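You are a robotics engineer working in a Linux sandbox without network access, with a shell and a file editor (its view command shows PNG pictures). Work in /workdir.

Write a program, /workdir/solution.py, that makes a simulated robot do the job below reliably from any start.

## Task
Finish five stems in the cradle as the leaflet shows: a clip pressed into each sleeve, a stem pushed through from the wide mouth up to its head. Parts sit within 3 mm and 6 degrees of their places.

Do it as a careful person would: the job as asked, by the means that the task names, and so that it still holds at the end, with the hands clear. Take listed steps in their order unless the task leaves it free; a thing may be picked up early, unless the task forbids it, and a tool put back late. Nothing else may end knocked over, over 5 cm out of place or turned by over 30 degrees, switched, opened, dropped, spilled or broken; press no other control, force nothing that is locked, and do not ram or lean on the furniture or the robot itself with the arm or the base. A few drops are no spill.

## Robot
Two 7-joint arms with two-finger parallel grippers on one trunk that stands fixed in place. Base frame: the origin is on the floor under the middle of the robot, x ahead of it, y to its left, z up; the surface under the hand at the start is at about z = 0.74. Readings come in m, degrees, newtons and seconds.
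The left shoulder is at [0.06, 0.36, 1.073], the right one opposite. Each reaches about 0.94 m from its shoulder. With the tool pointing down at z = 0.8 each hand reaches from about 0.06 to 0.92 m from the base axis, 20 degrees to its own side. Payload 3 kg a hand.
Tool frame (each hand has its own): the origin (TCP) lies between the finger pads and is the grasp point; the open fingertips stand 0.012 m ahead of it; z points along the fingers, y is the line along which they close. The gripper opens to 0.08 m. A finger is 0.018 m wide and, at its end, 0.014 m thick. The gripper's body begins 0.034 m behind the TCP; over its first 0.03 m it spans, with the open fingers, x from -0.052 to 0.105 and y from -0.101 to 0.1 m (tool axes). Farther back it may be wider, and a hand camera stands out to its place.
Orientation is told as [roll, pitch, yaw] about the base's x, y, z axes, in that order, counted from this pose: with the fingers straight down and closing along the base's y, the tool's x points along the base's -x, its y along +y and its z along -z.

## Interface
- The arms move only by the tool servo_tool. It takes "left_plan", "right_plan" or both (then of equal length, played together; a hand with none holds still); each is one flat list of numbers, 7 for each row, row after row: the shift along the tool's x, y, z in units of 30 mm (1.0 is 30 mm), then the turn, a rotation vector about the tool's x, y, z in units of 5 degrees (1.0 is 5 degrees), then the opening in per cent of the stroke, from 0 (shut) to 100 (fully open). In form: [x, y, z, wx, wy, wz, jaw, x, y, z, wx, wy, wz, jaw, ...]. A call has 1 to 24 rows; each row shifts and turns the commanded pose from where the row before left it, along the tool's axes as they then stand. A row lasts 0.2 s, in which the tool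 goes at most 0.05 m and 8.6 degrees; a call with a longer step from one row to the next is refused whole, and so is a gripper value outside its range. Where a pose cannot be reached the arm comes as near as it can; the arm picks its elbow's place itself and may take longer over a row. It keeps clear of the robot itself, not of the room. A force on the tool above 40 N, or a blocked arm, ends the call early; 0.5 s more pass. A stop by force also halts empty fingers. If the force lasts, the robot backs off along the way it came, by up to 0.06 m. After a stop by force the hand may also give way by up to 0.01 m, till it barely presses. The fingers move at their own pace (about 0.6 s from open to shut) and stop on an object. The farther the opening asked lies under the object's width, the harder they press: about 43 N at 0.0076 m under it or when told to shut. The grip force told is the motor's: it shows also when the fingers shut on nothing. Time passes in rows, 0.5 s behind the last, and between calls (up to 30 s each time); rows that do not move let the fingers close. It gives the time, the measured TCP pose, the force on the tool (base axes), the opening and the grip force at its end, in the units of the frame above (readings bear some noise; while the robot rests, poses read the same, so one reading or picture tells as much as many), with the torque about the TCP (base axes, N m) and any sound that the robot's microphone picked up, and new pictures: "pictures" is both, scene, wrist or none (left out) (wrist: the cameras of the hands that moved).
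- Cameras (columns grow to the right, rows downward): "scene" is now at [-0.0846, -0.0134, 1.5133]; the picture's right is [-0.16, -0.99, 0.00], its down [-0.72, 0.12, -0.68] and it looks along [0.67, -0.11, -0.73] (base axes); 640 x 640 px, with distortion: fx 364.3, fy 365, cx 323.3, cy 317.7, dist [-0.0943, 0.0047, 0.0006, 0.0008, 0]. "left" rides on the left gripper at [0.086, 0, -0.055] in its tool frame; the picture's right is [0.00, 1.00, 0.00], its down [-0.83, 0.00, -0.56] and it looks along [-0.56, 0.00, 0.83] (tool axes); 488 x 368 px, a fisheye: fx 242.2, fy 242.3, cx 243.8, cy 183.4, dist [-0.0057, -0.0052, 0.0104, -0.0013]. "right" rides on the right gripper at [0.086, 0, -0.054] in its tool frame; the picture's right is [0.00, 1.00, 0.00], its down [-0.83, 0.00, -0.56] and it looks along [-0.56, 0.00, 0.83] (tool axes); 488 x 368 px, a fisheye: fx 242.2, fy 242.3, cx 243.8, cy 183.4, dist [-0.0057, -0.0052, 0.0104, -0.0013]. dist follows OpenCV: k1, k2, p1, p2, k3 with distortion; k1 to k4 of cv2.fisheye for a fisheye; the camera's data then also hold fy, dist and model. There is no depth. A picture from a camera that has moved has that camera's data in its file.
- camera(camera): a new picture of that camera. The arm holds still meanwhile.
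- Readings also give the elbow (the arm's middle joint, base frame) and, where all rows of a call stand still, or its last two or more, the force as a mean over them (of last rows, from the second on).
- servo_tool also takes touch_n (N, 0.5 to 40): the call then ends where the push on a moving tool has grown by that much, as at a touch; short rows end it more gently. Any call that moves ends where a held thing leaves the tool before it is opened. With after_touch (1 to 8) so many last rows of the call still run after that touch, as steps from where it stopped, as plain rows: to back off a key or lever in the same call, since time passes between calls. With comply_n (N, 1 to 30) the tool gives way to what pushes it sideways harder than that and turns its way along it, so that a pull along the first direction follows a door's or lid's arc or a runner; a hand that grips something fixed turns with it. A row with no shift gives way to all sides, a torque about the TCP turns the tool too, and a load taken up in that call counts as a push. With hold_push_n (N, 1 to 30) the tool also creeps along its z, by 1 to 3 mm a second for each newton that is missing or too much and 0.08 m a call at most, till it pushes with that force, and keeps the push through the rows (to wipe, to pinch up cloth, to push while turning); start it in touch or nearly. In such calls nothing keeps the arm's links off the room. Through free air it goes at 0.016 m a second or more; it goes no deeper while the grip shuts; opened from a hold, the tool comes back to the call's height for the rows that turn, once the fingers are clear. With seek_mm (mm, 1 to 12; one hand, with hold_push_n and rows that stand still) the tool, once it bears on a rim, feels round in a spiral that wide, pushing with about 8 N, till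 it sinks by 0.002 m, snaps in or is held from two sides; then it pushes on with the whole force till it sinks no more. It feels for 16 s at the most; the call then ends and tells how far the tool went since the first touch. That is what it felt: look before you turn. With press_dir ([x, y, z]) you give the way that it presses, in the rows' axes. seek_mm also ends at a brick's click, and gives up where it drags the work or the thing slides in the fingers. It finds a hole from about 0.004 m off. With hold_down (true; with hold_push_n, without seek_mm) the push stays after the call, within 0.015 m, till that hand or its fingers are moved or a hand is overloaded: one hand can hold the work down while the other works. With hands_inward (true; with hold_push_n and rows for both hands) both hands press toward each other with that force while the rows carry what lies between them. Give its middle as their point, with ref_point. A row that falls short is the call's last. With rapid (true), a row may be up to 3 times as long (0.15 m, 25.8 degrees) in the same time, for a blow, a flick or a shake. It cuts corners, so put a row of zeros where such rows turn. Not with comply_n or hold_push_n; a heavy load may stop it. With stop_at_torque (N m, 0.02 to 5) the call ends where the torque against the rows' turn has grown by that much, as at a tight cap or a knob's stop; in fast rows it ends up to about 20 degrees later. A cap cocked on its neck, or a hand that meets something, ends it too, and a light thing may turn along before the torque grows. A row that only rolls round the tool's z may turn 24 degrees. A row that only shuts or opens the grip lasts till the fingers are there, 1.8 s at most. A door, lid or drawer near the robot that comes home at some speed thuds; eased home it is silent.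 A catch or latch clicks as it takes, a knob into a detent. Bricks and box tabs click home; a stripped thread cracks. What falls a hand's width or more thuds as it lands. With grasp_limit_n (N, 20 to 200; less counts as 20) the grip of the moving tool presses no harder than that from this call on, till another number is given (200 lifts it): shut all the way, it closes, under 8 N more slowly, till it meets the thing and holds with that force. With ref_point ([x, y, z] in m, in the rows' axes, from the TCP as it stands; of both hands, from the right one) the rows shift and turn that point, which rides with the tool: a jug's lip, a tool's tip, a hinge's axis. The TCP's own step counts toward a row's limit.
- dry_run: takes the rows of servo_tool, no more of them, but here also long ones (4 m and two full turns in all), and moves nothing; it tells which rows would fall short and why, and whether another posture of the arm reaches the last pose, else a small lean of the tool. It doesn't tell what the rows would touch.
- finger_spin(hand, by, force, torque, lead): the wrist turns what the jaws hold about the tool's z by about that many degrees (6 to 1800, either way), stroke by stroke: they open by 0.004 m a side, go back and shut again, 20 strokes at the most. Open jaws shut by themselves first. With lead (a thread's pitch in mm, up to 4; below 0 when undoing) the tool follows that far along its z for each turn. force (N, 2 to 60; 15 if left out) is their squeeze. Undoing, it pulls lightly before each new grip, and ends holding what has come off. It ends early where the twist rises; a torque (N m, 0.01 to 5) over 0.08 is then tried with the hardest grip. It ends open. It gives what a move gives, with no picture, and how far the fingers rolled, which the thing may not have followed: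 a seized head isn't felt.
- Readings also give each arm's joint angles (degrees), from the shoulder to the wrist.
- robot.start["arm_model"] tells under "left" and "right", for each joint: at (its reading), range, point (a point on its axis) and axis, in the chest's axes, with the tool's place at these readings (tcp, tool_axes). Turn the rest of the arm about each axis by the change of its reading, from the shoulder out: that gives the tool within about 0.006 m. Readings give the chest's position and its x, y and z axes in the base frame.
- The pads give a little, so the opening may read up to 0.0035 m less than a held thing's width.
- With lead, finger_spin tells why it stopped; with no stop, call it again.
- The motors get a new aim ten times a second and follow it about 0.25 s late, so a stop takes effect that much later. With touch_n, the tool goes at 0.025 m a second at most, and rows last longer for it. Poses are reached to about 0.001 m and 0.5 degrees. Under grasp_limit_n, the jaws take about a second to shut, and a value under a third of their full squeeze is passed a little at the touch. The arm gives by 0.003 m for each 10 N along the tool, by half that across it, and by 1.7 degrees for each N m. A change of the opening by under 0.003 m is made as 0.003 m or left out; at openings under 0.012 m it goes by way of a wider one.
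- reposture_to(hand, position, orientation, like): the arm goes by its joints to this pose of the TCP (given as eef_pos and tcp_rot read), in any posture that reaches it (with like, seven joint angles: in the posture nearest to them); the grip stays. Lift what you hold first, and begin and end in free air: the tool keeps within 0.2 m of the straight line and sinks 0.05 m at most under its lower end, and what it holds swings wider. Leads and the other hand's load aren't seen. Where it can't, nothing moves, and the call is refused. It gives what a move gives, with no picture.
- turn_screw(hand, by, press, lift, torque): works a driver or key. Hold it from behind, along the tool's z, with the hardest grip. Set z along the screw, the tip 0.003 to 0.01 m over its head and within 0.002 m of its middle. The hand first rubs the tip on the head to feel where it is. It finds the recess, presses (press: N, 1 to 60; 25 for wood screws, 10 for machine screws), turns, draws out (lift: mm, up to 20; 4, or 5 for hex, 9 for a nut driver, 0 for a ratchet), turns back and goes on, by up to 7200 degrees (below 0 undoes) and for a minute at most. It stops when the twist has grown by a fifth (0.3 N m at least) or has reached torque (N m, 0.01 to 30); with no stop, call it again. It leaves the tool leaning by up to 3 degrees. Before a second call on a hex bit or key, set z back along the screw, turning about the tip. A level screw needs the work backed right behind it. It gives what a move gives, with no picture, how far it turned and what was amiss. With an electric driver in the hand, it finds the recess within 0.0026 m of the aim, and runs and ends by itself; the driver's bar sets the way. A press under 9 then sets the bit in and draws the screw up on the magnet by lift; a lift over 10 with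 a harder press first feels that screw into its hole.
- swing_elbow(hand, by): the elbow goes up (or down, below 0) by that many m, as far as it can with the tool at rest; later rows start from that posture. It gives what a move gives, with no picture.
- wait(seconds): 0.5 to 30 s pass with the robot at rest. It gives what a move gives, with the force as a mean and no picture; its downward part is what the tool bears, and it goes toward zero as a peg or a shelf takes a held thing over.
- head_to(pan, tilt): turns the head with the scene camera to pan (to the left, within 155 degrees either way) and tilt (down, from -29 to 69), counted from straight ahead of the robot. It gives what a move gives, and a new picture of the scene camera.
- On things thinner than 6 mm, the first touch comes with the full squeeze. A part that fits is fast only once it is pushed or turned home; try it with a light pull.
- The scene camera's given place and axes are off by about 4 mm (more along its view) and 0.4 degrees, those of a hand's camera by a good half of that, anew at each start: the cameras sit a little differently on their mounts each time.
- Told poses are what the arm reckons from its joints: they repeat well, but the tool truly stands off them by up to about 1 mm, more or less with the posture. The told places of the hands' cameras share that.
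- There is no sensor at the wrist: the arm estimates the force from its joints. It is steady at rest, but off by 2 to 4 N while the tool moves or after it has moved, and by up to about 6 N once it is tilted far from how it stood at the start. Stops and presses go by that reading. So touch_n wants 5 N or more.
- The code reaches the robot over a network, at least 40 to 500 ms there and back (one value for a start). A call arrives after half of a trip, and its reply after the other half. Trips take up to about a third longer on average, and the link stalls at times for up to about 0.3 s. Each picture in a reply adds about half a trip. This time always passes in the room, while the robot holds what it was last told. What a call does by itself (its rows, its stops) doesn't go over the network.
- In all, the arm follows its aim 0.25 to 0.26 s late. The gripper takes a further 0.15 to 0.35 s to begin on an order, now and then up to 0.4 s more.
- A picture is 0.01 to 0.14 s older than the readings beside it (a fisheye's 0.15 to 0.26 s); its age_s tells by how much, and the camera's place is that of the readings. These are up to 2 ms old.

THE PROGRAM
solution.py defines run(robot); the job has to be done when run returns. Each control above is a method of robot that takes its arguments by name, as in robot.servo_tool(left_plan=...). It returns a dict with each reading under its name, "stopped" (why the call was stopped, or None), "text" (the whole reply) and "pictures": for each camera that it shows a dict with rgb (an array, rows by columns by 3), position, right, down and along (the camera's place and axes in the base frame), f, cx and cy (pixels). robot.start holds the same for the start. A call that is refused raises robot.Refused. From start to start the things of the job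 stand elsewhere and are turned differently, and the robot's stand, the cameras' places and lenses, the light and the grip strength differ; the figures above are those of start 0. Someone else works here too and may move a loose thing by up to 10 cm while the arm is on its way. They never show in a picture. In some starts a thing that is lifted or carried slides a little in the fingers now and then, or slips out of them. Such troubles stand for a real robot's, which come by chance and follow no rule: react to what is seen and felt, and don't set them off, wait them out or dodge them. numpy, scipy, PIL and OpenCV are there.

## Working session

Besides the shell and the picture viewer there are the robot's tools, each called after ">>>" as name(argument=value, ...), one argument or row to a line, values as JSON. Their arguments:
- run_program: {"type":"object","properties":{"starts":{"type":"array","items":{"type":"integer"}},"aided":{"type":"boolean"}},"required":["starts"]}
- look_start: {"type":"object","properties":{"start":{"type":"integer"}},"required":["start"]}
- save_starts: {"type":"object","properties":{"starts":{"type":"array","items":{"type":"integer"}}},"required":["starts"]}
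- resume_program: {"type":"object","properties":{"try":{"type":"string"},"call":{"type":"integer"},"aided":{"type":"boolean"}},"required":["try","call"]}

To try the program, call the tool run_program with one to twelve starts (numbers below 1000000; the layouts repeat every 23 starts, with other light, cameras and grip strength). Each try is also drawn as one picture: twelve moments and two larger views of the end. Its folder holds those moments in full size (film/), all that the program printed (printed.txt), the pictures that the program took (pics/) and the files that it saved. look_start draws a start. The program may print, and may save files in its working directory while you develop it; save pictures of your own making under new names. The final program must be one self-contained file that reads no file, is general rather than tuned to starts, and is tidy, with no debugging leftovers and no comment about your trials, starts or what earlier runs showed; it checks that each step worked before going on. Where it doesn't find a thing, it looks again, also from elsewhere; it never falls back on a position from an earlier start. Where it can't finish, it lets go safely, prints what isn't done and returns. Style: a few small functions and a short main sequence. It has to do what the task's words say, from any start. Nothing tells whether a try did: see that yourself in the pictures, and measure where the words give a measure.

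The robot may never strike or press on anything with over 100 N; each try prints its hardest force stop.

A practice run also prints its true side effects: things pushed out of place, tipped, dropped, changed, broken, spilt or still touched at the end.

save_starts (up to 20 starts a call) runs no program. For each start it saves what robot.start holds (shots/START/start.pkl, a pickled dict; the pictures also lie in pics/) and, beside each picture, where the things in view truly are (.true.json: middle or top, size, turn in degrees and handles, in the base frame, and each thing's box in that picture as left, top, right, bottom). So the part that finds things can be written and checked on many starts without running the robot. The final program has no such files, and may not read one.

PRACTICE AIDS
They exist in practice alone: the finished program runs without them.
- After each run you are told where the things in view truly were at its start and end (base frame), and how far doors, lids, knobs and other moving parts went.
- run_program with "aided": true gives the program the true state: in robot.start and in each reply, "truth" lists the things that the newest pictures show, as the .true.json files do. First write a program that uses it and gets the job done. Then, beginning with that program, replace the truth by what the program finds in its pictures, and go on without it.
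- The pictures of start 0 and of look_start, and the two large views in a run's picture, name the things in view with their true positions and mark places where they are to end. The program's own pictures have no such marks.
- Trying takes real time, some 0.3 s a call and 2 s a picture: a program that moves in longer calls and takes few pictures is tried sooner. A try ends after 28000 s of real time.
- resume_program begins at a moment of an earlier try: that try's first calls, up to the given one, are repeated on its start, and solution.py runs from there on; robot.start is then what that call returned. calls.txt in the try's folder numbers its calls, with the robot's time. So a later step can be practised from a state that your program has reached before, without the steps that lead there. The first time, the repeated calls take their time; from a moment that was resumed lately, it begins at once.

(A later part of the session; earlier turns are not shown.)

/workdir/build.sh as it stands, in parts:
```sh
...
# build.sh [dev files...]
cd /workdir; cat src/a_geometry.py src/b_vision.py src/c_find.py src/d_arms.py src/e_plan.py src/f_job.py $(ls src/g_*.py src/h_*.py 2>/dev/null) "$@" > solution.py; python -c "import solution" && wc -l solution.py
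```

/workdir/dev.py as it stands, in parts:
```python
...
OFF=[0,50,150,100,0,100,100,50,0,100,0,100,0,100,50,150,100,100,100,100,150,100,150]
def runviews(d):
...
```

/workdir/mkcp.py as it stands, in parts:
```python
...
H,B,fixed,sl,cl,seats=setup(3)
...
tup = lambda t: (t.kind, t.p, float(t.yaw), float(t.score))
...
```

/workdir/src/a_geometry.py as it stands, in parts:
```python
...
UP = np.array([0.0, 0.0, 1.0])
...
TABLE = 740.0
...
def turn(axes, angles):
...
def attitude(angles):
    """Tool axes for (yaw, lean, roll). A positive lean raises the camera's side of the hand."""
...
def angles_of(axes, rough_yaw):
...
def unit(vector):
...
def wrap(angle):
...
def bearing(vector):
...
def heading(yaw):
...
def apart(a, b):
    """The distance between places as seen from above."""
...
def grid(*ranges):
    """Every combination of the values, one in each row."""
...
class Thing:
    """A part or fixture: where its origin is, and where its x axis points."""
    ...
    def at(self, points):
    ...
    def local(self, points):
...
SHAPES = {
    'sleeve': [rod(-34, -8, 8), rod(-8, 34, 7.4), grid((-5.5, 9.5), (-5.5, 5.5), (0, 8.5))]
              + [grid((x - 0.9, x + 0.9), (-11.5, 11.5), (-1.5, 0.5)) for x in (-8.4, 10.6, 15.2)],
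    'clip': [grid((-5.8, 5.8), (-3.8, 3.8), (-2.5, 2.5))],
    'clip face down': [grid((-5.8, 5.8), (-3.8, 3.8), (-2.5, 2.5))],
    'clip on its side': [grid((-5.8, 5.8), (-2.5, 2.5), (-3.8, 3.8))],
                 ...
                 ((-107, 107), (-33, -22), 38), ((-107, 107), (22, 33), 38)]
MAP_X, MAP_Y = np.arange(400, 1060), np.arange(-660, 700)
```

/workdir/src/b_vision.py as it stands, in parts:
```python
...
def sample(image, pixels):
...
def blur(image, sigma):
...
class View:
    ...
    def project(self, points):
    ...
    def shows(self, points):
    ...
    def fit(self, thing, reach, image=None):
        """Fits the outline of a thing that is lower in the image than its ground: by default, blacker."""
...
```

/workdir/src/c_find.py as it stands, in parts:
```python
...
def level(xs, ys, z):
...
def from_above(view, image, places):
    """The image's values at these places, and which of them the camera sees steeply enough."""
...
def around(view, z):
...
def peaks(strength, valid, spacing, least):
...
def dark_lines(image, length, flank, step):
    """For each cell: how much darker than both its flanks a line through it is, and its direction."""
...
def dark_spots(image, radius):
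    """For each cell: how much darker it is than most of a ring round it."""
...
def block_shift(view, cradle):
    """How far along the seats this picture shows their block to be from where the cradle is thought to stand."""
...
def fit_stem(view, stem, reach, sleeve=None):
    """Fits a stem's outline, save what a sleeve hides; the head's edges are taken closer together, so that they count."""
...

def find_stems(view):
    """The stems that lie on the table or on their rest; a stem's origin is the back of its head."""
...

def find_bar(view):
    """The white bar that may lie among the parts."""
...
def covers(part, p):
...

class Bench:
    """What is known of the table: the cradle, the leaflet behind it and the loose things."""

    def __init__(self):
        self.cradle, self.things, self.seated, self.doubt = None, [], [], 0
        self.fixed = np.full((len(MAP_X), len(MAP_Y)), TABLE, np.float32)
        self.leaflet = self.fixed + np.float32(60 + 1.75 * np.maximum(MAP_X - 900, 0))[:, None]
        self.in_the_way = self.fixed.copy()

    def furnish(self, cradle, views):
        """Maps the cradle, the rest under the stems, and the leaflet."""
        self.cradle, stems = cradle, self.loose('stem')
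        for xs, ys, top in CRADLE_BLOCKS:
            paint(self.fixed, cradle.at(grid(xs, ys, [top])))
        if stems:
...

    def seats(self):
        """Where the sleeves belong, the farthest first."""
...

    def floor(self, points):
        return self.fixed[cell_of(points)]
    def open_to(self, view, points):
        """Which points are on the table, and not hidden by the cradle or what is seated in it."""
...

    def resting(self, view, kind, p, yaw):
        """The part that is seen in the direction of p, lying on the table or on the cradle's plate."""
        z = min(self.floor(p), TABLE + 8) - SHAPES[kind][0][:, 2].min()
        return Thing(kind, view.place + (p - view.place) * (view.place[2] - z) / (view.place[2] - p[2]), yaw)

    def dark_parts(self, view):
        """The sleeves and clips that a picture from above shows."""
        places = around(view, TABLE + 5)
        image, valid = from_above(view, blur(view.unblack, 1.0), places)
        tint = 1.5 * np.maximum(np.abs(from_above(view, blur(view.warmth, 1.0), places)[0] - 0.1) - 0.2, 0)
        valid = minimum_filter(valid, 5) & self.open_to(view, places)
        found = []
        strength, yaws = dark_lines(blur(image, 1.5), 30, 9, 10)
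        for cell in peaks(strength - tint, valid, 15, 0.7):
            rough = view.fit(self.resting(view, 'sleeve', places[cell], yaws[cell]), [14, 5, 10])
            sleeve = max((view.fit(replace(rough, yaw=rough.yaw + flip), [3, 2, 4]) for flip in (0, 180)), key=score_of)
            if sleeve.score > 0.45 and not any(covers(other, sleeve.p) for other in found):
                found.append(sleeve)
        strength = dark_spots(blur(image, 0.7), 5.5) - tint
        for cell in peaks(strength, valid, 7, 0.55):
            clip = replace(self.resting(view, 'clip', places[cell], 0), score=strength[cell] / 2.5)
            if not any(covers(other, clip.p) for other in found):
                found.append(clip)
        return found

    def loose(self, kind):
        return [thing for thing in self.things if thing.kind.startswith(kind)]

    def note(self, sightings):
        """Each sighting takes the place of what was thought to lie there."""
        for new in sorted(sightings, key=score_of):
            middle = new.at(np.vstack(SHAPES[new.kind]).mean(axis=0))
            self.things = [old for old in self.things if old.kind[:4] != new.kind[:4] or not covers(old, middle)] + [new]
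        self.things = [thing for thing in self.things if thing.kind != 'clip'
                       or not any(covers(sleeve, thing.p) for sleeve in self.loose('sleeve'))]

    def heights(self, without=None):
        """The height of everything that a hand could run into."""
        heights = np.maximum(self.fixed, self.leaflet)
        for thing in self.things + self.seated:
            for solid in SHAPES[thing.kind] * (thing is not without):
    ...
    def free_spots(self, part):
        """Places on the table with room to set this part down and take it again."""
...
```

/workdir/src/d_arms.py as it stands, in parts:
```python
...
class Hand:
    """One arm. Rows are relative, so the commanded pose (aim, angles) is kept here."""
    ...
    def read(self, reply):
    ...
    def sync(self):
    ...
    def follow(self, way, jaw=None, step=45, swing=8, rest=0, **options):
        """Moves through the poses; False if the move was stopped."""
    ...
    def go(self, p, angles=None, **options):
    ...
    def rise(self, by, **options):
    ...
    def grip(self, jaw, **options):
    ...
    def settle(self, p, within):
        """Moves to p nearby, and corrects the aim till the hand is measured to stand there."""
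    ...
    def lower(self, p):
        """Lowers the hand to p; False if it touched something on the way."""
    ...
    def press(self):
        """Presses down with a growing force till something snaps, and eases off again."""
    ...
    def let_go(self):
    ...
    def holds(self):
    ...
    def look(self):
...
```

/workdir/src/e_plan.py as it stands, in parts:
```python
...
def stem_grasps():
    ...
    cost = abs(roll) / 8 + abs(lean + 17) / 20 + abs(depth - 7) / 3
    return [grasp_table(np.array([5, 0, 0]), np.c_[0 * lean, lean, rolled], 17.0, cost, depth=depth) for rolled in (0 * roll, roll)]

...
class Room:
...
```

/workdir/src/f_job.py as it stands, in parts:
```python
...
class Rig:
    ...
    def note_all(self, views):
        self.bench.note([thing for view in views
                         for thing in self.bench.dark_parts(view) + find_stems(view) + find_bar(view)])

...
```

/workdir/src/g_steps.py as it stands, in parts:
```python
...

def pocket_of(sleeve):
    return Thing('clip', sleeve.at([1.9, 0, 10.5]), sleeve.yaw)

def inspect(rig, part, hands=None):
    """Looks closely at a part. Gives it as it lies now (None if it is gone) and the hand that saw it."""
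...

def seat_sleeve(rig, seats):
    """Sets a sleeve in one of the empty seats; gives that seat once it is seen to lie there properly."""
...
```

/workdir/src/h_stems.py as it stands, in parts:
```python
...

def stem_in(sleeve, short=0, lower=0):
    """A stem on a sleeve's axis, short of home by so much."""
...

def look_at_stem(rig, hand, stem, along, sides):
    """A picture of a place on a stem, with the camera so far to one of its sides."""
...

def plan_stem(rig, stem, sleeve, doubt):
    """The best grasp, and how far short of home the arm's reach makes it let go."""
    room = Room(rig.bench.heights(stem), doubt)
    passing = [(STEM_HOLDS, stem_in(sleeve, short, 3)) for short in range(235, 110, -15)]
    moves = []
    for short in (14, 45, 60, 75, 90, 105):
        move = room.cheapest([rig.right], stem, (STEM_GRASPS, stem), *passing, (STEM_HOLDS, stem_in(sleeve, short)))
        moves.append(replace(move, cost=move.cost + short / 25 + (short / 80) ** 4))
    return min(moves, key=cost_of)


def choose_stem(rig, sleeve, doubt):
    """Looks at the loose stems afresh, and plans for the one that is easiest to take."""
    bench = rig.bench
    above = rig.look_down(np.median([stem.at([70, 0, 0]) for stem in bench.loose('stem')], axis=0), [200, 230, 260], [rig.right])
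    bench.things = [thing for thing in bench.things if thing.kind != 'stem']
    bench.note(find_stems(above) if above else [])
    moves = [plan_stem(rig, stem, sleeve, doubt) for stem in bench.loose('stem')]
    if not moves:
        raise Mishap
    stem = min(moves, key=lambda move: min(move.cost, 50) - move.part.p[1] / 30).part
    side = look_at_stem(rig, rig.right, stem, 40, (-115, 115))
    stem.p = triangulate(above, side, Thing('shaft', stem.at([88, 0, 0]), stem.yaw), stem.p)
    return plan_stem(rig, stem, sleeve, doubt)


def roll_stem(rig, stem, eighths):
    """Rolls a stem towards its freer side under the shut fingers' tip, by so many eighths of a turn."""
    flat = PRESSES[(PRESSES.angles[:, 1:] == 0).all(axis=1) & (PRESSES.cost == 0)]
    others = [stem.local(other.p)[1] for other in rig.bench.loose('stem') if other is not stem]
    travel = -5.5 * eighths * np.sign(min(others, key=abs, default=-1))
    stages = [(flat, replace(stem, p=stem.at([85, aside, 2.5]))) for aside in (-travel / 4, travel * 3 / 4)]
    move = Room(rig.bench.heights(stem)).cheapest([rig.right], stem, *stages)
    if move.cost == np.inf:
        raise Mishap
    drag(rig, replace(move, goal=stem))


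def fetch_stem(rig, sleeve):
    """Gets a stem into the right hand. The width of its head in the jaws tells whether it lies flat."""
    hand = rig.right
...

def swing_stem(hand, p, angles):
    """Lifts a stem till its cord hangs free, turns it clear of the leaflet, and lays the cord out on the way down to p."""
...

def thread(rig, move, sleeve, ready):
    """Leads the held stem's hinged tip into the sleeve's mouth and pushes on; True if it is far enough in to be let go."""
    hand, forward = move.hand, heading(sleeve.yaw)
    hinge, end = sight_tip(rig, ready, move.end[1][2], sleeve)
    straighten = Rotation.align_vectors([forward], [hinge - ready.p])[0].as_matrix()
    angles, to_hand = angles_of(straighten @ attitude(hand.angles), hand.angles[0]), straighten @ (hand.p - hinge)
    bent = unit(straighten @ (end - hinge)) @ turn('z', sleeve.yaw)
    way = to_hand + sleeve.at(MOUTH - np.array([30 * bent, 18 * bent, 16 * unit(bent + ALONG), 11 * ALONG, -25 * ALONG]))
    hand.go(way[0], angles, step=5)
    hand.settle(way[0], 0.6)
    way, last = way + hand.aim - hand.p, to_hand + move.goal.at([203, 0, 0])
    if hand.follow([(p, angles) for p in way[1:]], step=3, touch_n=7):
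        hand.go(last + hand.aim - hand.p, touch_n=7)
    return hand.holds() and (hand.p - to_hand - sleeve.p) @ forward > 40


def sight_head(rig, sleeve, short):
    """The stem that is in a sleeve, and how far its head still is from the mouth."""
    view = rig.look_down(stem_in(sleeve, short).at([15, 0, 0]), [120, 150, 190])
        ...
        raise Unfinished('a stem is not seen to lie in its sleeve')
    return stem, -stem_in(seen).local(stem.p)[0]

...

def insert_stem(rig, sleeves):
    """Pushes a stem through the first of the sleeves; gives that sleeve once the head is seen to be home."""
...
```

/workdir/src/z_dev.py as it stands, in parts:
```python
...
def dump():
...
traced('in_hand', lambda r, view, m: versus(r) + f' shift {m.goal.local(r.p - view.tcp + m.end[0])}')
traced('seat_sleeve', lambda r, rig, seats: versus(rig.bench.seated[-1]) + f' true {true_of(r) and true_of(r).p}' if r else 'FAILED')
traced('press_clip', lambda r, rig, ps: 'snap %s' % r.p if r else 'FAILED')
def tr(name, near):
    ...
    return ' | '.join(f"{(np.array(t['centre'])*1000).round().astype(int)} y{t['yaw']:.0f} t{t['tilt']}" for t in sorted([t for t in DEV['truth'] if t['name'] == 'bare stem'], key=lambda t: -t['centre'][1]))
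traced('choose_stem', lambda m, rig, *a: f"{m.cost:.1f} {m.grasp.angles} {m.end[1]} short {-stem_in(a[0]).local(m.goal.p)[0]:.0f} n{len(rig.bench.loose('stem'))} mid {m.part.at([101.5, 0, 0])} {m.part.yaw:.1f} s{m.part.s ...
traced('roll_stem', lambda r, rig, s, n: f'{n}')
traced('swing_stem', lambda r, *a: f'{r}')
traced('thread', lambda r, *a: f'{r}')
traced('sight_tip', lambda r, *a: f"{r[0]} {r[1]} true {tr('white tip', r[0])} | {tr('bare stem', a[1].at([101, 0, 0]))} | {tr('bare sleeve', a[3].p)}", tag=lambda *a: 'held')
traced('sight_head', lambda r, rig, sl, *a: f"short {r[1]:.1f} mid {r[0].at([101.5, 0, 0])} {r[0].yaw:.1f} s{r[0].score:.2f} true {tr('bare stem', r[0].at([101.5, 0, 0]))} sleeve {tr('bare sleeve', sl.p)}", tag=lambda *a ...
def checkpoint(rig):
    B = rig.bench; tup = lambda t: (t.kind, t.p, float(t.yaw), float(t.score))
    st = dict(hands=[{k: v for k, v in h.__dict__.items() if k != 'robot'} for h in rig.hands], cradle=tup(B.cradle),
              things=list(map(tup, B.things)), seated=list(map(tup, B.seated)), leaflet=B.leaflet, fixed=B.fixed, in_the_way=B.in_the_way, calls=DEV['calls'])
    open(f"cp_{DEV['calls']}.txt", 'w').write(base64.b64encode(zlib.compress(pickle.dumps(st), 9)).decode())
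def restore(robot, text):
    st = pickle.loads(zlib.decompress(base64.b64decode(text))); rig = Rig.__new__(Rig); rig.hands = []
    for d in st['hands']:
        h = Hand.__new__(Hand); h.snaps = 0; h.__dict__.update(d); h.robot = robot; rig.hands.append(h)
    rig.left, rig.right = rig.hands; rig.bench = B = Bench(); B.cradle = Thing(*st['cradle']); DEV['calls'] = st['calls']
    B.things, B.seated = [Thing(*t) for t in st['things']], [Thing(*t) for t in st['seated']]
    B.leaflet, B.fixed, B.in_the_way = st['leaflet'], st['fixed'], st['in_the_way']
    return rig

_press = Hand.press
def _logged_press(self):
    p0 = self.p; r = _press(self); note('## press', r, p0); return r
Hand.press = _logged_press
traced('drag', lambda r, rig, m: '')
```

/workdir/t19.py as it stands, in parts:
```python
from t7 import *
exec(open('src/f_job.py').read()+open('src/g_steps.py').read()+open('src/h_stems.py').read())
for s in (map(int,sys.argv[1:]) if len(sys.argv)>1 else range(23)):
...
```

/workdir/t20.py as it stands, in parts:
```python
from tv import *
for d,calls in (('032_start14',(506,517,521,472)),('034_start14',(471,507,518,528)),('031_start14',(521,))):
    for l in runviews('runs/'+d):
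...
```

```bash
cd /workdir && python - <<'E'
from sub import *
# ---- geometry: stations
sub('a_geometry.py','''MAP_X, MAP_Y = np.arange(400, 1060), np.arange(-660, 700)
''','''SEAT_HEIGHT, REST_HEIGHT = TABLE + 35.5, TABLE + 15
MAP_X, MAP_Y = np.arange(400, 1060), np.arange(-660, 700)


def pocket_of(sleeve):
    return Thing('clip', sleeve.at([1.9, 0, 10]), sleeve.yaw)


def stem_in(sleeve, short=0, higher=0):
    """A stem on a sleeve's axis, short of home by so much."""
    return Thing('stem', sleeve.at([-49.5 - short, 0, higher]), sleeve.yaw)


@dataclass(eq=False)
class Station:
    """A seat of the cradle, and what has been put together in it."""
    seat: Thing
    sleeve: Thing = None
    clip: bool = False
    stem: bool = False

    def parts(self):
        if not self.sleeve:
            return []
        return [self.sleeve] + [pocket_of(self.sleeve)] * self.clip + [stem_in(self.sleeve)] * self.stem
''')
# ---- finding
between('c_find.py','def find_stems','def find_bar','''def find_stems(view, least=0.52):
    """The stems that lie on the table or on their rest; a stem's origin is the back of its head."""
    places = around(view, REST_HEIGHT)
    dim, valid = from_above(view, blur(view.unlike_stem, 1.0), places)
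    yellow = np.abs(from_above(view, blur(view.warmth, 1.0), places)[0] - 0.42) < 0.28
    strength, yaws = dark_lines(np.where(valid, dim, np.median(dim)), 70, 4, 2.5)
    stems = []
    for cell in peaks(strength, valid & yellow, 9, 0.35):
        if not any(covers(stem, places[cell]) for stem in stems):
            line = view.fit(Thing('shaft', places[cell], yaws[cell]), [0, 3, 3], view.unlike_stem)
            ways = [Thing('stem', line.at([-105 * side, 0, 0]), line.yaw + 90 - 90 * side) for side in (1, -1)]
            stem = fit_stem(view, max((fit_stem(view, way, [70, 0, 0]) for way in ways), key=score_of), [3, 2, 1])
            if stem.score > least and view.shows(stem.at(grid((-5, 20, 60), [0], [0]))).all():
                stems.append(stem)
    return stems


def roll_of(view, stem):
    """By how many eighths of a turn a stem is rolled to its left, from where the dark slot in its head shows."""
    facing = round((90 - bearing(stem.local(view.place)[1:])) / 45)
    contrasts = {facing + 2: 0.15}
    for eighths in (facing - 1, facing, facing + 1):
        face = level(np.arange(1, 10), np.array([-3.75, -1, 0, 1, 3.75]), 3.5) @ turn('x', -45 * eighths).T
        dark = sample(view.unlike_stem, view.project(stem.at(face))).mean(axis=0)
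        contrasts[eighths] = dark[1:-1].mean() - max(dark[0], dark[-1])
    return max(contrasts, key=contrasts.get) % 4


''')
between('c_find.py','class Bench:','    def furnish','''class Bench:
    """What is known of the table: the cradle and its stations, the leaflet behind it and the loose things."""

    def __init__(self):
        self.cradle, self.stations, self.things = None, [], []
        self.fixed = np.full((len(MAP_X), len(MAP_Y)), TABLE, np.float32)
        self.leaflet = self.fixed + np.float32(60 + 1.75 * np.maximum(MAP_X - 900, 0))[:, None]
        self.in_the_way = self.fixed.copy()

''')
sub('c_find.py','''        self.cradle, stems = cradle, self.loose('stem')
''','''        self.cradle, stems = cradle, self.loose('stem')
        self.stations = [Station(Thing('sleeve', cradle.at([x, 0, SEAT_HEIGHT - TABLE]), cradle.yaw + 90)) for x in (90, 45, 0, -45, -90)]
''')
between('c_find.py','    def seats(self)','    def floor','''    def seated(self):
        return [part for station in self.stations for part in station.parts()]

    def seat_in(self, view, station):
        """A station's seat, where this picture shows it."""
        return replace(station.seat, p=station.seat.p + block_shift(view, self.cradle))

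    def sleeve_in(self, view, station, play):
        """The sleeve that the picture shows lying the right way round between the lips of a seat, if any."""
        seat = self.seat_in(view, station)
        sleeve, reversed_ = [view.fit(replace(seat, yaw=seat.yaw + flip), [6, 5, 6]) for flip in (0, 180)]
        off = np.abs(np.r_[seat.local(sleeve.p)[:2], wrap(sleeve.yaw - seat.yaw)])
        return sleeve if sleeve.score > max(0.4, reversed_.score) and (off < [play, 3, 4]).all() else None

''')
between('c_find.py','    def resting','    def loose','''    def resting(self, view, kind, p, yaw):
        """The part that is seen in the direction of p, lying on the table or on the cradle's plate."""
        z = min(self.floor(p), TABLE + 8) - SHAPES[kind][0][:, 2].min() if p[2] < SEAT_HEIGHT else p[2]
        return Thing(kind, view.place + (p - view.place) * (view.place[2] - z) / (view.place[2] - p[2]), yaw)

    def darkness(self, view, z):
        """The picture laid out on the table's level or the seats': places, their light and tint, and which count."""
        places = around(view, z)
        image, valid = from_above(view, blur(view.unblack, 1.0), places)
        tint = 1.5 * np.maximum(np.abs(from_above(view, blur(view.warmth, 1.0), places)[0] - 0.1) - 0.2, 0)
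        there = self.open_to(view, places) if z < SEAT_HEIGHT else self.floor(places) > TABLE + 28
        return places, image, tint, minimum_filter(valid, 5) & there

    def dark_parts(self, view):
        """The loose sleeves and clips that a picture from above shows."""
        seated, found = self.seated(), []
        for z in (SEAT_HEIGHT, TABLE + 5):
            places, image, tint, valid = self.darkness(view, z)
            strength, yaws = dark_lines(blur(image, 1.5), 30, 9, 10)
            for cell in peaks(strength - tint, valid, 15, 0.7):
                if not any(covers(other, places[cell]) for other in seated):
                    rough = view.fit(self.resting(view, 'sleeve', places[cell], yaws[cell]), [14, 5, 10])
                    sleeve = max((view.fit(replace(rough, yaw=rough.yaw + flip), [3, 2, 4]) for flip in (0, 180)), key=score_of)
                    found += [sleeve] * (sleeve.score > 0.45 and not any(covers(other, sleeve.p) for other in found))
        strength = dark_spots(blur(image, 0.7), 5.5) - tint
        for cell in peaks(strength, valid, 7, 0.55):
            clip = replace(self.resting(view, 'clip', places[cell], 0), score=strength[cell] / 2.5)
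            found += [clip] * (not any(covers(other, clip.p) for other in found))
        return found

    def stems(self, view, least=0.52):
        """The loose stems that a picture from above shows."""
        return [stem for stem in find_stems(view, least)
                if (np.abs(self.cradle.local(stem.at([100, 0, 0]))[:2] - [0, 75]) > [130, 95]).any()]

''')
sub('c_find.py','for thing in self.things + self.seated:','for thing in self.things + self.seated():')
sub('f_job.py','self.bench.dark_parts(view) + find_stems(view) + find_bar(view)','self.bench.dark_parts(view) + self.bench.stems(view) + find_bar(view)')
sub('e_plan.py','grasp_table(np.array([5, 0, 0]), np.c_[0 * lean','grasp_table(np.array([1.5, 0, 0]), np.c_[0 * lean')
# ---- steps
between('g_steps.py','def pocket_of','def inspect','')
between('g_steps.py','def seat_sleeve',None,'''def seat_sleeve(rig, stations):
    """Sets a sleeve in one of these stations, and sees that it lies there properly."""
    seats = [station.seat for station in stations]
    move = fetch(rig, 'sleeve', seats)
    hand, station = move.hand, stations[seats.index(move.goal)]
    rig.carry(hand, *move.end)
    view = hand.look()
    hand.lower(view.tcp + rig.bench.seat_in(view, station).p - in_hand(view, move).p)
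    hand.let_go()
    station.sleeve = rig.bench.sleeve_in(hand.look(), station, 1.6)
    if not station.sleeve:
        raise Mishap


def press_clip(rig, stations):
    """Presses a clip into the sleeve of one of these stations, till it is heard to snap in."""
    pockets = [pocket_of(station.sleeve) for station in stations]
    move = fetch(rig, 'clip', pockets)
    hand, (p, angles), station = move.hand, move.end, stations[pockets.index(move.goal)]
    rig.carry(hand, p + heading(angles[0]) * (22 - 29 * np.tan(np.radians(53 - angles[1]))), angles)
    view = hand.look()
    pocket, held = pocket_of(view.fit(station.sleeve, [3, 3, 2])), in_hand(view, move)
    for target in pocket.at([(0, 0, 0), (0, -1, 0), (0, 1, 0), (1.3, 0, 0), (-1.3, 0, 0)]):
        hand.settle(view.tcp + target - held.p + 3 * UP, 0.45)
        hand.rise(-3, step=1.5)
        station.clip = hand.press()
        if station.clip:
            return hand.let_go()
        hand.rise(3)
    raise Mishap


def lay_down(rig, hand):
    """Lays the sleeve or clip that a hand holds on a free spot of the table."""
    spots = rig.bench.free_spots(Thing('sleeve' if hand.gap > 13 else 'clip', hand.p, 0)) + 16 * UP
    costs = rig.room(hand).cost(hand, spots, np.tile(hand.angles, (len(spots), 1)), 80)
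    spot = spots[np.argmin(costs + np.arange(len(spots)) / 50)]
    if rig.travel(hand, spot, hand.angles):
        hand.lower(spot - 12 * UP)
    hand.let_go()


def check_sleeves(rig):
    """Looks over the cradle; a sleeve that no longer lies properly counts as loose again."""
    view = rig.look_down(rig.bench.stations[2].seat.p, [160, 190, 230])
    for station in rig.bench.stations if view else []:
        if station.sleeve and not station.stem:
            station.sleeve = rig.bench.sleeve_in(view, station, 2.4)
    rig.note_all(filter(None, [view]))


def recover(rig):
    """Lays down what a hand still holds, and looks round for what was laid down, lost or pushed aside."""
    hand = min(rig.hands, key=lambda hand: hand.p[2])
    if hand.holds():
        lay_down(rig, hand)
    rig.note_all(filter(None, [rig.look_down(np.r_[hand.p[:2], TABLE], [190, 230, 270])]))
    check_sleeves(rig)
''')
between('h_stems.py','def stem_in','def look_at_stem','')
between('h_stems.py','def plan_stem','def swing_stem','''def plan_stem(rig, stem, sleeve, doubt):
    """The best grasp. Its goal is home, unless the arm's reach makes the hand let go short of that."""
    room = Room(rig.bench.heights(stem), doubt)
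    stages = [(STEM_GRASPS, stem)] + [(STEM_HOLDS, stem_in(sleeve, short, -3)) for short in range(235, 110, -15)]
    home = room.cheapest([rig.right], stem, *stages, (STEM_HOLDS, stem_in(sleeve, 12)), (STEM_HOLDS, stem_in(sleeve, 0, 14)))
    goal = stem_in(sleeve, 0, 1.5)
    moves = [replace(home, goal=goal, end=(home.end[0] + goal.p - home.goal.p, home.end[1]))]
    for short in (30, 45, 60, 75, 90, 105):
        move = room.cheapest([rig.right], stem, *stages, (STEM_HOLDS, stem_in(sleeve, short, -1.5)))
        moves.append(replace(move, cost=move.cost + 6 + (short / 70) ** 4))
    return min(moves, key=cost_of)


def choose_stem(rig, sleeve, doubt):
    """Looks at the loose stems afresh, and gives the one that is easiest to take, and its roll."""
    bench = rig.bench
    middle = np.median([stem.at([70, 0, 0]) for stem in bench.loose('stem')], axis=0)
    above = rig.look_down(middle + np.random.uniform(-15, 15, 3) * doubt, [200, 230, 260], [rig.right])
    bench.things = [thing for thing in bench.things if thing.kind != 'stem']
    bench.note(bench.stems(above, 0.52 - 0.04 * doubt) if above else [])
    if not bench.loose('stem'):
        return None, 0
    stem = min(bench.loose('stem'), key=lambda stem: min(plan_stem(rig, stem, sleeve, doubt).cost, 50)
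               - stem.p[1] / 30 + 3 * doubt * np.random.random())
    side = look_at_stem(rig, rig.right, stem, 30, (-115, 115))
    stem.p = triangulate(above, side, Thing('shaft', stem.at([88, 0, 0]), stem.yaw), stem.p)
    seen = fit_stem(side, fit_stem(side, stem, [14, 0, 0]), [2, 2, 1])
    stem.p = stem.at([stem.local(seen.p)[0], 0, (REST_HEIGHT - stem.p[2]) * (abs(REST_HEIGHT - stem.p[2]) < 2.5)])
    return (stem, roll_of(side, seen)) if seen.score > 0.4 else (None, 0)


def roll_stem(rig, stem, rolled):
    """Rolls a stem towards its freer side under the shut fingers' tip, till it next lies flat."""
    level_tip = PRESSES[PRESSES.cost == 0]
    others = [stem.local(other.p)[1] for other in rig.bench.loose('stem') if other is not stem]
    travel = 5.5 * (4 - rolled if min(others, key=abs, default=2 - rolled) < 0 else -(rolled or 4))
    stages = [(level_tip, replace(stem, p=stem.at([85, aside, 2.5]))) for aside in (-travel / 4, travel * 3 / 4)]
    move = Room(rig.bench.heights(stem)).cheapest([rig.right], stem, *stages)
    if move.cost < np.inf:
        drag(rig, replace(move, goal=stem))


def fetch_stem(rig, sleeve):
    """Gets a stem into the right hand, with its head flat between the jaws."""
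    hand = rig.right
    for doubt in np.arange(0, 3, 0.25):
        if not rig.bench.loose('stem'):
            rig.note_all(rig.sweep(np.random.uniform(-40, 40, 3), 220))
            continue
        stem, rolled = choose_stem(rig, sleeve, doubt)
        move = stem and plan_stem(rig, stem, sleeve, doubt)
        if stem and (rolled or move.cost == np.inf):
            roll_stem(rig, stem, rolled)
        elif stem and take(rig, move):
            if abs(hand.gap - 10.3) < 1.3:
                return move
            hand.lower(move.start[0])
            hand.let_go()
            rig.bench.note([stem])
            roll_stem(rig, stem, 2)
    raise Unfinished('no stem could be taken')


''')
between('h_stems.py','def thread','def sight_head','''def thread(rig, move, sleeve, ready):
    """Leads the held stem's hinged tip into the sleeve's mouth and pushes on; gives how far it stays short of home."""
    hand, forward = move.hand, heading(sleeve.yaw)
    hinge, end = sight_tip(rig, ready, move.end[1][2], sleeve)
    straighten = Rotation.align_vectors([forward], [hinge - ready.p])[0].as_matrix()
    angles, to_hand = angles_of(straighten @ attitude(hand.angles), hand.angles[0]), straighten @ (hand.p - hinge)
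    bent = unit(straighten @ (end - hinge)) @ turn('z', sleeve.yaw)
    way = to_hand + sleeve.at(MOUTH - np.array([30 * bent, 18 * bent, 16 * unit(bent + ALONG), 11 * ALONG, -25 * ALONG]))
    hand.go(way[0], angles, step=5)
    hand.settle(way[0], 0.6)
    lag = hand.aim - hand.p
    if hand.follow([(p + lag, angles) for p in way[1:]], step=3, touch_n=7):
        hand.go(to_hand + lag + move.goal.at([206, 0, 0]), touch_n=7)
    return (to_hand + stem_in(sleeve).at([203, 0, 0]) - hand.p) @ forward


''')
between('h_stems.py','def insert_stem',None,'''def put_back(rig, move, start):
    """Draws a held stem out of the sleeve, and lays it where it was taken."""
    hand = move.hand
    if hand.holds():
        hand.go(np.r_[start[:2], hand.aim[2]], step=8)
        swing_stem(hand, *move.start)
    hand.let_go()
    rig.bench.note([move.part])


def release_stem(rig, move, sleeve, short):
    """Lets go of a threaded stem and gives it as it lies. If it has rolled over, it is gripped again."""
    hand, p, angles = move.hand, move.hand.p, move.hand.angles
    hand.grip(17)
    hand.go(hand.aim - 25 * hand.axes[:, 2], step=8)
    stem, left, flat = sight_head(rig, sleeve, short)
    if not flat:
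        p = p + (short - left) * heading(sleeve.yaw)
        if rig.travel(hand, p, angles, jaw=19) and hand.lower(p):
            hand.grip(0)
        raise Mishap
    return stem, left


def insert_stem(rig, stations):
    """Pushes a stem through the sleeve of the first of these stations, till its head is seen to be home."""
    sleeve = stations[0].sleeve
    move, ready = fetch_stem(rig, sleeve), stem_in(sleeve, 228)
    start = move.end[0] + ready.p - move.goal.p
    try:
        if not swing_stem(move.hand, start, move.end[1]):
            raise Mishap
        short = thread(rig, move, sleeve, ready)
        if short > 110 or not move.hand.holds():
            raise Mishap
        stem, short = release_stem(rig, move, sleeve, short)
    except Mishap:
        put_back(rig, move, start)
        raise
    for _ in range(3):
        if short > 1.3:
            push_home(rig, sleeve, stem)
            stem, short, _ = sight_head(rig, sleeve, 0)
    if short > 2:
        raise Unfinished('a stem does not go home')
    stations[0].stem = True
''')
sub('h_stems.py','''    """The stem that is in a sleeve, and how far its head still is from the mouth."""''','''    """The stem that is in a sleeve, how far its head still is from the mouth, and whether it lies flat."""''')
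sub('h_stems.py','return stem, -stem_in(seen).local(stem.p)[0]','return stem, -stem_in(seen).local(stem.p)[0], roll_of(view, stem) == 0')
open('src/i_main.py','w').write('''

# ---------------------------------------------------------------- the job

STEPS = {'sleeve': seat_sleeve, 'clip': press_clip, 'stem': insert_stem}


def missing(bench):
    """For each kind of part that is not yet in everywhere, in the leaflet's order: the stations that lack it."""
    lacking = {kind: [station for station in bench.stations if not getattr(station, kind)] for kind in STEPS}
    return {kind: stations for kind, stations in lacking.items() if stations}


def assemble(rig):
    mishaps = 0
    while todo := missing(rig.bench):
        kind = next(iter(todo))
        try:
            STEPS[kind](rig, todo[kind])
            if kind == 'clip' and kind not in missing(rig.bench):
                check_sleeves(rig)
        except Mishap:
            mishaps += 1
            if mishaps > 15:
                raise Unfinished(f'the {kind} step keeps going wrong')
            recover(rig)


def run(robot):
    rig = Rig(robot)
    try:
        rig.survey()
        assemble(rig)
    except Unfinished as trouble:
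        undone = ', '.join(f'{len(stations)} {kind}(s)' for kind, stations in missing(rig.bench).items())
        print(f'Not finished: {trouble}. Not in place: {undone or "all parts"}.')
    for hand in sorted(rig.hands, key=lambda hand: hand.p[2]):
        if hand.holds():
            lay_down(rig, hand)
        rig.park(hand)
''')
sub('z_dev.py',"traced('seat_sleeve', lambda r, rig, seats: versus(rig.bench.seated[-1]) + f' true {true_of(r) and true_of(r).p}' if r else 'FAILED')\ntraced('press_clip', lambda r, rig, ps: 'snap %s' % r.p if r else 'FAILED')",
 "traced('seat_sleeve', lambda r, rig, ss: ' '.join(f'{versus(s.sleeve)} true {true_of(s.sleeve) and true_of(s.sleeve).p}' for s in ss if s.sleeve))\ntraced('press_clip', lambda r, rig, ss: ' '.join(f'snap {s.seat.p}' for s in ss if s.clip))\ntraced('insert_stem', lambda *a: 'done')\ntraced('recover', lambda *a: '')\ntraced('check_sleeves', lambda r, rig: str([s.sleeve and s.seat.local(s.sleeve.p)[:2].round(1).tolist() for s in rig.bench.stations]))\nSTEPS.update(sleeve=seat_sleeve, clip=press_clip, stem=insert_stem)")
between('z_dev.py',"traced('choose_stem'","traced('swing_stem'",'''traced('choose_stem', lambda r, rig, *a: f"n{len(rig.bench.loose('stem'))} " + (f"mid {r[0].at([101.5, 0, 0])} {r[0].yaw:.1f} s{r[0].score:.2f} rolled {r[1]}" if r[0] else 'NONE') + f" true {allstems()}", tag=lambda *a: 'stem')
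traced('fetch_stem', lambda m, rig, sl: f"{m.cost:.1f} {m.end[1]} short {-stem_in(sl).local(m.goal.p)[0]:.0f}")
traced('roll_stem', lambda r, rig, s, n: f'{n}')
traced('put_back', lambda *a: '')
''')
sub('z_dev.py','f"short {r[1]:.1f} mid','f"short {r[1]:.1f} flat {r[2]} mid')
between('z_dev.py','def checkpoint','_press = Hand.press','''def checkpoint(rig):
    B = rig.bench; tup = lambda t: t and (t.kind, t.p, float(t.yaw), float(t.score))
    st = dict(hands=[{k: v for k, v in h.__dict__.items() if k != 'robot'} for h in rig.hands], cradle=tup(B.cradle),
              things=list(map(tup, B.things)), stations=[(tup(s.seat), tup(s.sleeve), s.clip, s.stem) for s in B.stations], leaflet=B.leaflet, fixed=B.fixed, in_the_way=B.in_the_way, calls=DEV['calls'])
    open(f"cp_{DEV['calls']}.txt", 'w').write(base64.b64encode(zlib.compress(pickle.dumps(st), 9)).decode())
def restore(robot, text):
    st = pickle.loads(zlib.decompress(base64.b64decode(text))); rig = Rig.__new__(Rig); rig.hands = []
    for d in st['hands']:
        h = Hand.__new__(Hand); h.snaps = 0; h.__dict__.update(d); h.robot = robot; rig.hands.append(h)
    rig.left, rig.right = rig.hands; rig.bench = B = Bench(); B.cradle = Thing(*st['cradle']); DEV['calls'] = st['calls']
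    B.things = [Thing(*t) for t in st['things']]
    if 'stations' in st: B.stations = [Station(Thing(*a), b and Thing(*b), c, d) for a, b, c, d in st['stations']]
    else:
        sl = sorted([Thing(*t) for t in st['seated'] if t[0] == 'sleeve'], key=lambda t: -t.p[0])
        B.stations = [Station(Thing('sleeve', B.cradle.at([x, 0, 35.5]), B.cradle.yaw + 90), replace(s, p=s.p + 0.5 * UP), True) for x, s in zip((90, 45, 0, -45, -90), sl)]
    B.leaflet, B.fixed, B.in_the_way = st['leaflet'], st['fixed'], st['in_the_way']
    return rig

_missing = missing
def missing(bench):
    if 'rig' in DEV and not any(h.holds() for h in DEV['rig'].hands) and DEV.get('cp') != DEV['calls']: checkpoint(DEV['rig']); DEV['cp'] = DEV['calls']
    return _missing(bench)
_Rig_init = Rig.__init__
def _init(self, robot):
    if 'CP' in globals():
        self.__dict__.update(restore(robot, CP).__dict__); self.survey = lambda: None
        for k in self.hands: k.read(robot.start); k.sync()
    else: _Rig_init(self, robot)
    DEV['rig'] = self
Rig.__init__ = _init
_run = run
def run(robot):
    t0 = time.time()
    try: _run(Proxy(robot))
    finally:
        if DEV.get('final', True) and 'rig' in DEV:
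            try:
                DEV['rig'].look_down(DEV['rig'].bench.cradle.at([0, 30, 0]), [220, 250]); DEV['rig'].park(DEV['rig'].left); DEV['rig'].park(DEV['rig'].right)
                for n in ('bare sleeve', 'roller clip', 'bare stem'):
                    note('## END', n, ' | '.join(f"{(np.array(t['centre'])*1000).round().astype(int)} y{t['yaw']:.0f} t{t['tilt']}" for t in sorted([t for t in DEV['truth'] if t['name'] == n], key=lambda t: -t['centre'][0])))
            except Exception as e: note('## END failed', e)
        say('## real', int(time.time() - t0)); dump()
''')
E
sed -i 's#src/h_\*.py 2#src/h_*.py src/i_*.py 2#' build.sh; ./build.sh src/z_dev.py tmp/cp.py; head -c 100 tmp/cp.py; cat mkcp.py; cat t18.py
```

```text
1472 solution.py
CP = 'eNrs2A10nWVhB/DblpaNAgYPA5koEQV7+NBYGfJRvC+fKU1br0WgWEqTtim3kLa3SSrfGHQpLQuYyeXYgR4ioMJwhwyBcdfrom t7 import *
import base64,zlib
H,B,fixed,sl,cl,seats=setup(3)
vs=runviews('runs/022_start3')
for h in H:
    l=[l for l in vs if l['hand']==h.name][-1]; h.camera_offset=l['offset']
tup = lambda t: (t.kind, t.p, float(t.yaw), float(t.score))
st=dict(hands=[{k:v for k,v in h.__dict__.items() if k!='robot'} for h in H],cradle=tup(B.cradle),things=[tup(replace(t,score=0.5)) for t in fixed+cl],seated=list(map(tup,seats)),leaflet=B.leaflet,fixed=B.fixed,in_the_way=B.in_the_way,calls=210)
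open('tmp/cp.py','w').write('CP = %r\n'%base64.b64encode(zlib.compress(pickle.dumps(st),9)).decode())
from tv import *
def fit_block(view, cradle, image):
    points, normals = view.outline([cradle.at(grid((-113, 113), (-37, 37), [27]))], 1.0)
    local = cradle.local(points)
    keep = (np.abs(local[:, 0] - cradle.local(view.tcp)[0]-20) < 70) & (np.abs(local[:, 0]) < 112)
    across = heading(cradle.yaw + 90)
    (y, w), score = view.align(image, points[keep], normals[keep], [across, np.outer(np.sign(local[keep, 1]), across)], [4, 2])
    return y,w,score
for run,s in (('030_start2',2),('030_start0',0),('030_start6',6),('030_start14',14),('022_start3',3)):
    vs=runviews('runs/'+run); cr=Thing('block',np.array([770,-67+OFF[s],740.]),0); E=[]
    for l in vs:
        if 60<l['gap']<72:
            v=rv(l); held=min(truth(l,'bare sleeve'),key=lambda t:np.linalg.norm(t.p-v.tcp)); e=[]
            for im in (-v.colour.min(axis=2),np.abs(v.warmth-0.1)*1.5,np.abs(v.warmth-0.1)-v.colour.min(axis=2)*0.7):
                y,w,sc=fit_block(v,cr,im); e+=[v.tcp[1]-y-held.p[1],w,sc*10]
            E.append(e)
    E=np.array(E); print(s,'mean',E.mean(0),'sd',E.std(0)[::3]*10)
```

```bash
cd /workdir && cat > t22.py <<'E'
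from tv import *
import sys
for run,s in (('030_start2',2),('030_start0',0),('030_start6',6),('030_start14',14),('022_start3',3)):
    vs=runviews('runs/'+run); B=Bench(); B.furnish(Thing('cradle',np.array([770,-67+OFF[s],740.]),0),[rv(vs[0])]); B.leaflet[:]=TABLE
    for i,l in enumerate(vs):
        post = i>0 and 60<vs[i-1]['gap']<72; last = i==len(vs)-1
        if not(post or last): continue
        v=rv(l); T=[t for t in truth(l,'bare sleeve') if t.p[2]>765]; txt=f"{s:2d} {l['call']:3d} "
        for st in B.stations:
            if post and apart(st.seat.p,v.tcp)>25: continue
            seat=B.seat_in(v,st); a,b=[v.fit(replace(seat,yaw=seat.yaw+f),[6,5,6]) for f in (0,180)]
            t=min(T,key=lambda t:apart(t.p,st.seat.p))
            txt+=f"| {seat.local(a.p)[:2]} true {st.seat.local(t.p)} s{a.score:.2f}/{b.score:.2f} "
        print(txt)
        if last or i%3==0:
            print('      on block:',[(p.p.round().tolist(),round(p.yaw),round(float(p.score),2)) for p in B.dark_parts(v) if p.p[2]>770], 'true',len(T))
for d,calls in (('032_start14',(506,517,521,524,475)),('034_start14',(471,474,507,518,528)),('031_start14',(521,524))):
    for l in runviews('runs/'+d):
        if l['call'] in calls:
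            v=rv(l); txt=''
            for t in l['truth']:
                if t['name']=='bare stem':
                    s=Thing('stem',np.array(t['centre'])*1000-101.5*heading(t['yaw']),t['yaw'])
                    if not v.shows(s.p[None]).all() or np.linalg.norm(s.p-v.place)>225: continue
                    s=fit_stem(v,s,[2,2,1],Thing('sleeve',np.array([860,-16,775.]),90) if s.p[2]>770 else None); lp=s.local(v.place)
                    txt+=f" | t{t['tilt']} v{np.degrees(np.arctan2(lp[1],lp[2])):.0f} s{s.score:.2f} -> {roll_of(v,s)}"
            print(d[:3],l['call'],txt)
E
python t22.py
```

```text
 2  54 | [-2.8  1.8] true [-3.  -0.   1.5] s0.58/0.35 
 2  78 | [-2.4  2.1] true [-3.  -0.   1.5] s0.58/0.34 
 2 100 | [-2.2  2.2] true [-1.  -0.  18.5] s0.34/0.27 Traceback (most recent call last):
  File "/workdir/t22.py", line 16, in <module>
    print('      on block:',[(p.p.round().tolist(),round(p.yaw),round(float(p.score),2)) for p in B.dark_parts(v) if p.p[2]>770], 'true',len(T))
                                                                                                  ~~~~~~~~~~~~^^^
  File "<string>", line 492, in dark_parts
TypeError: can't multiply sequence by non-int of type 'numpy.bool'
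```

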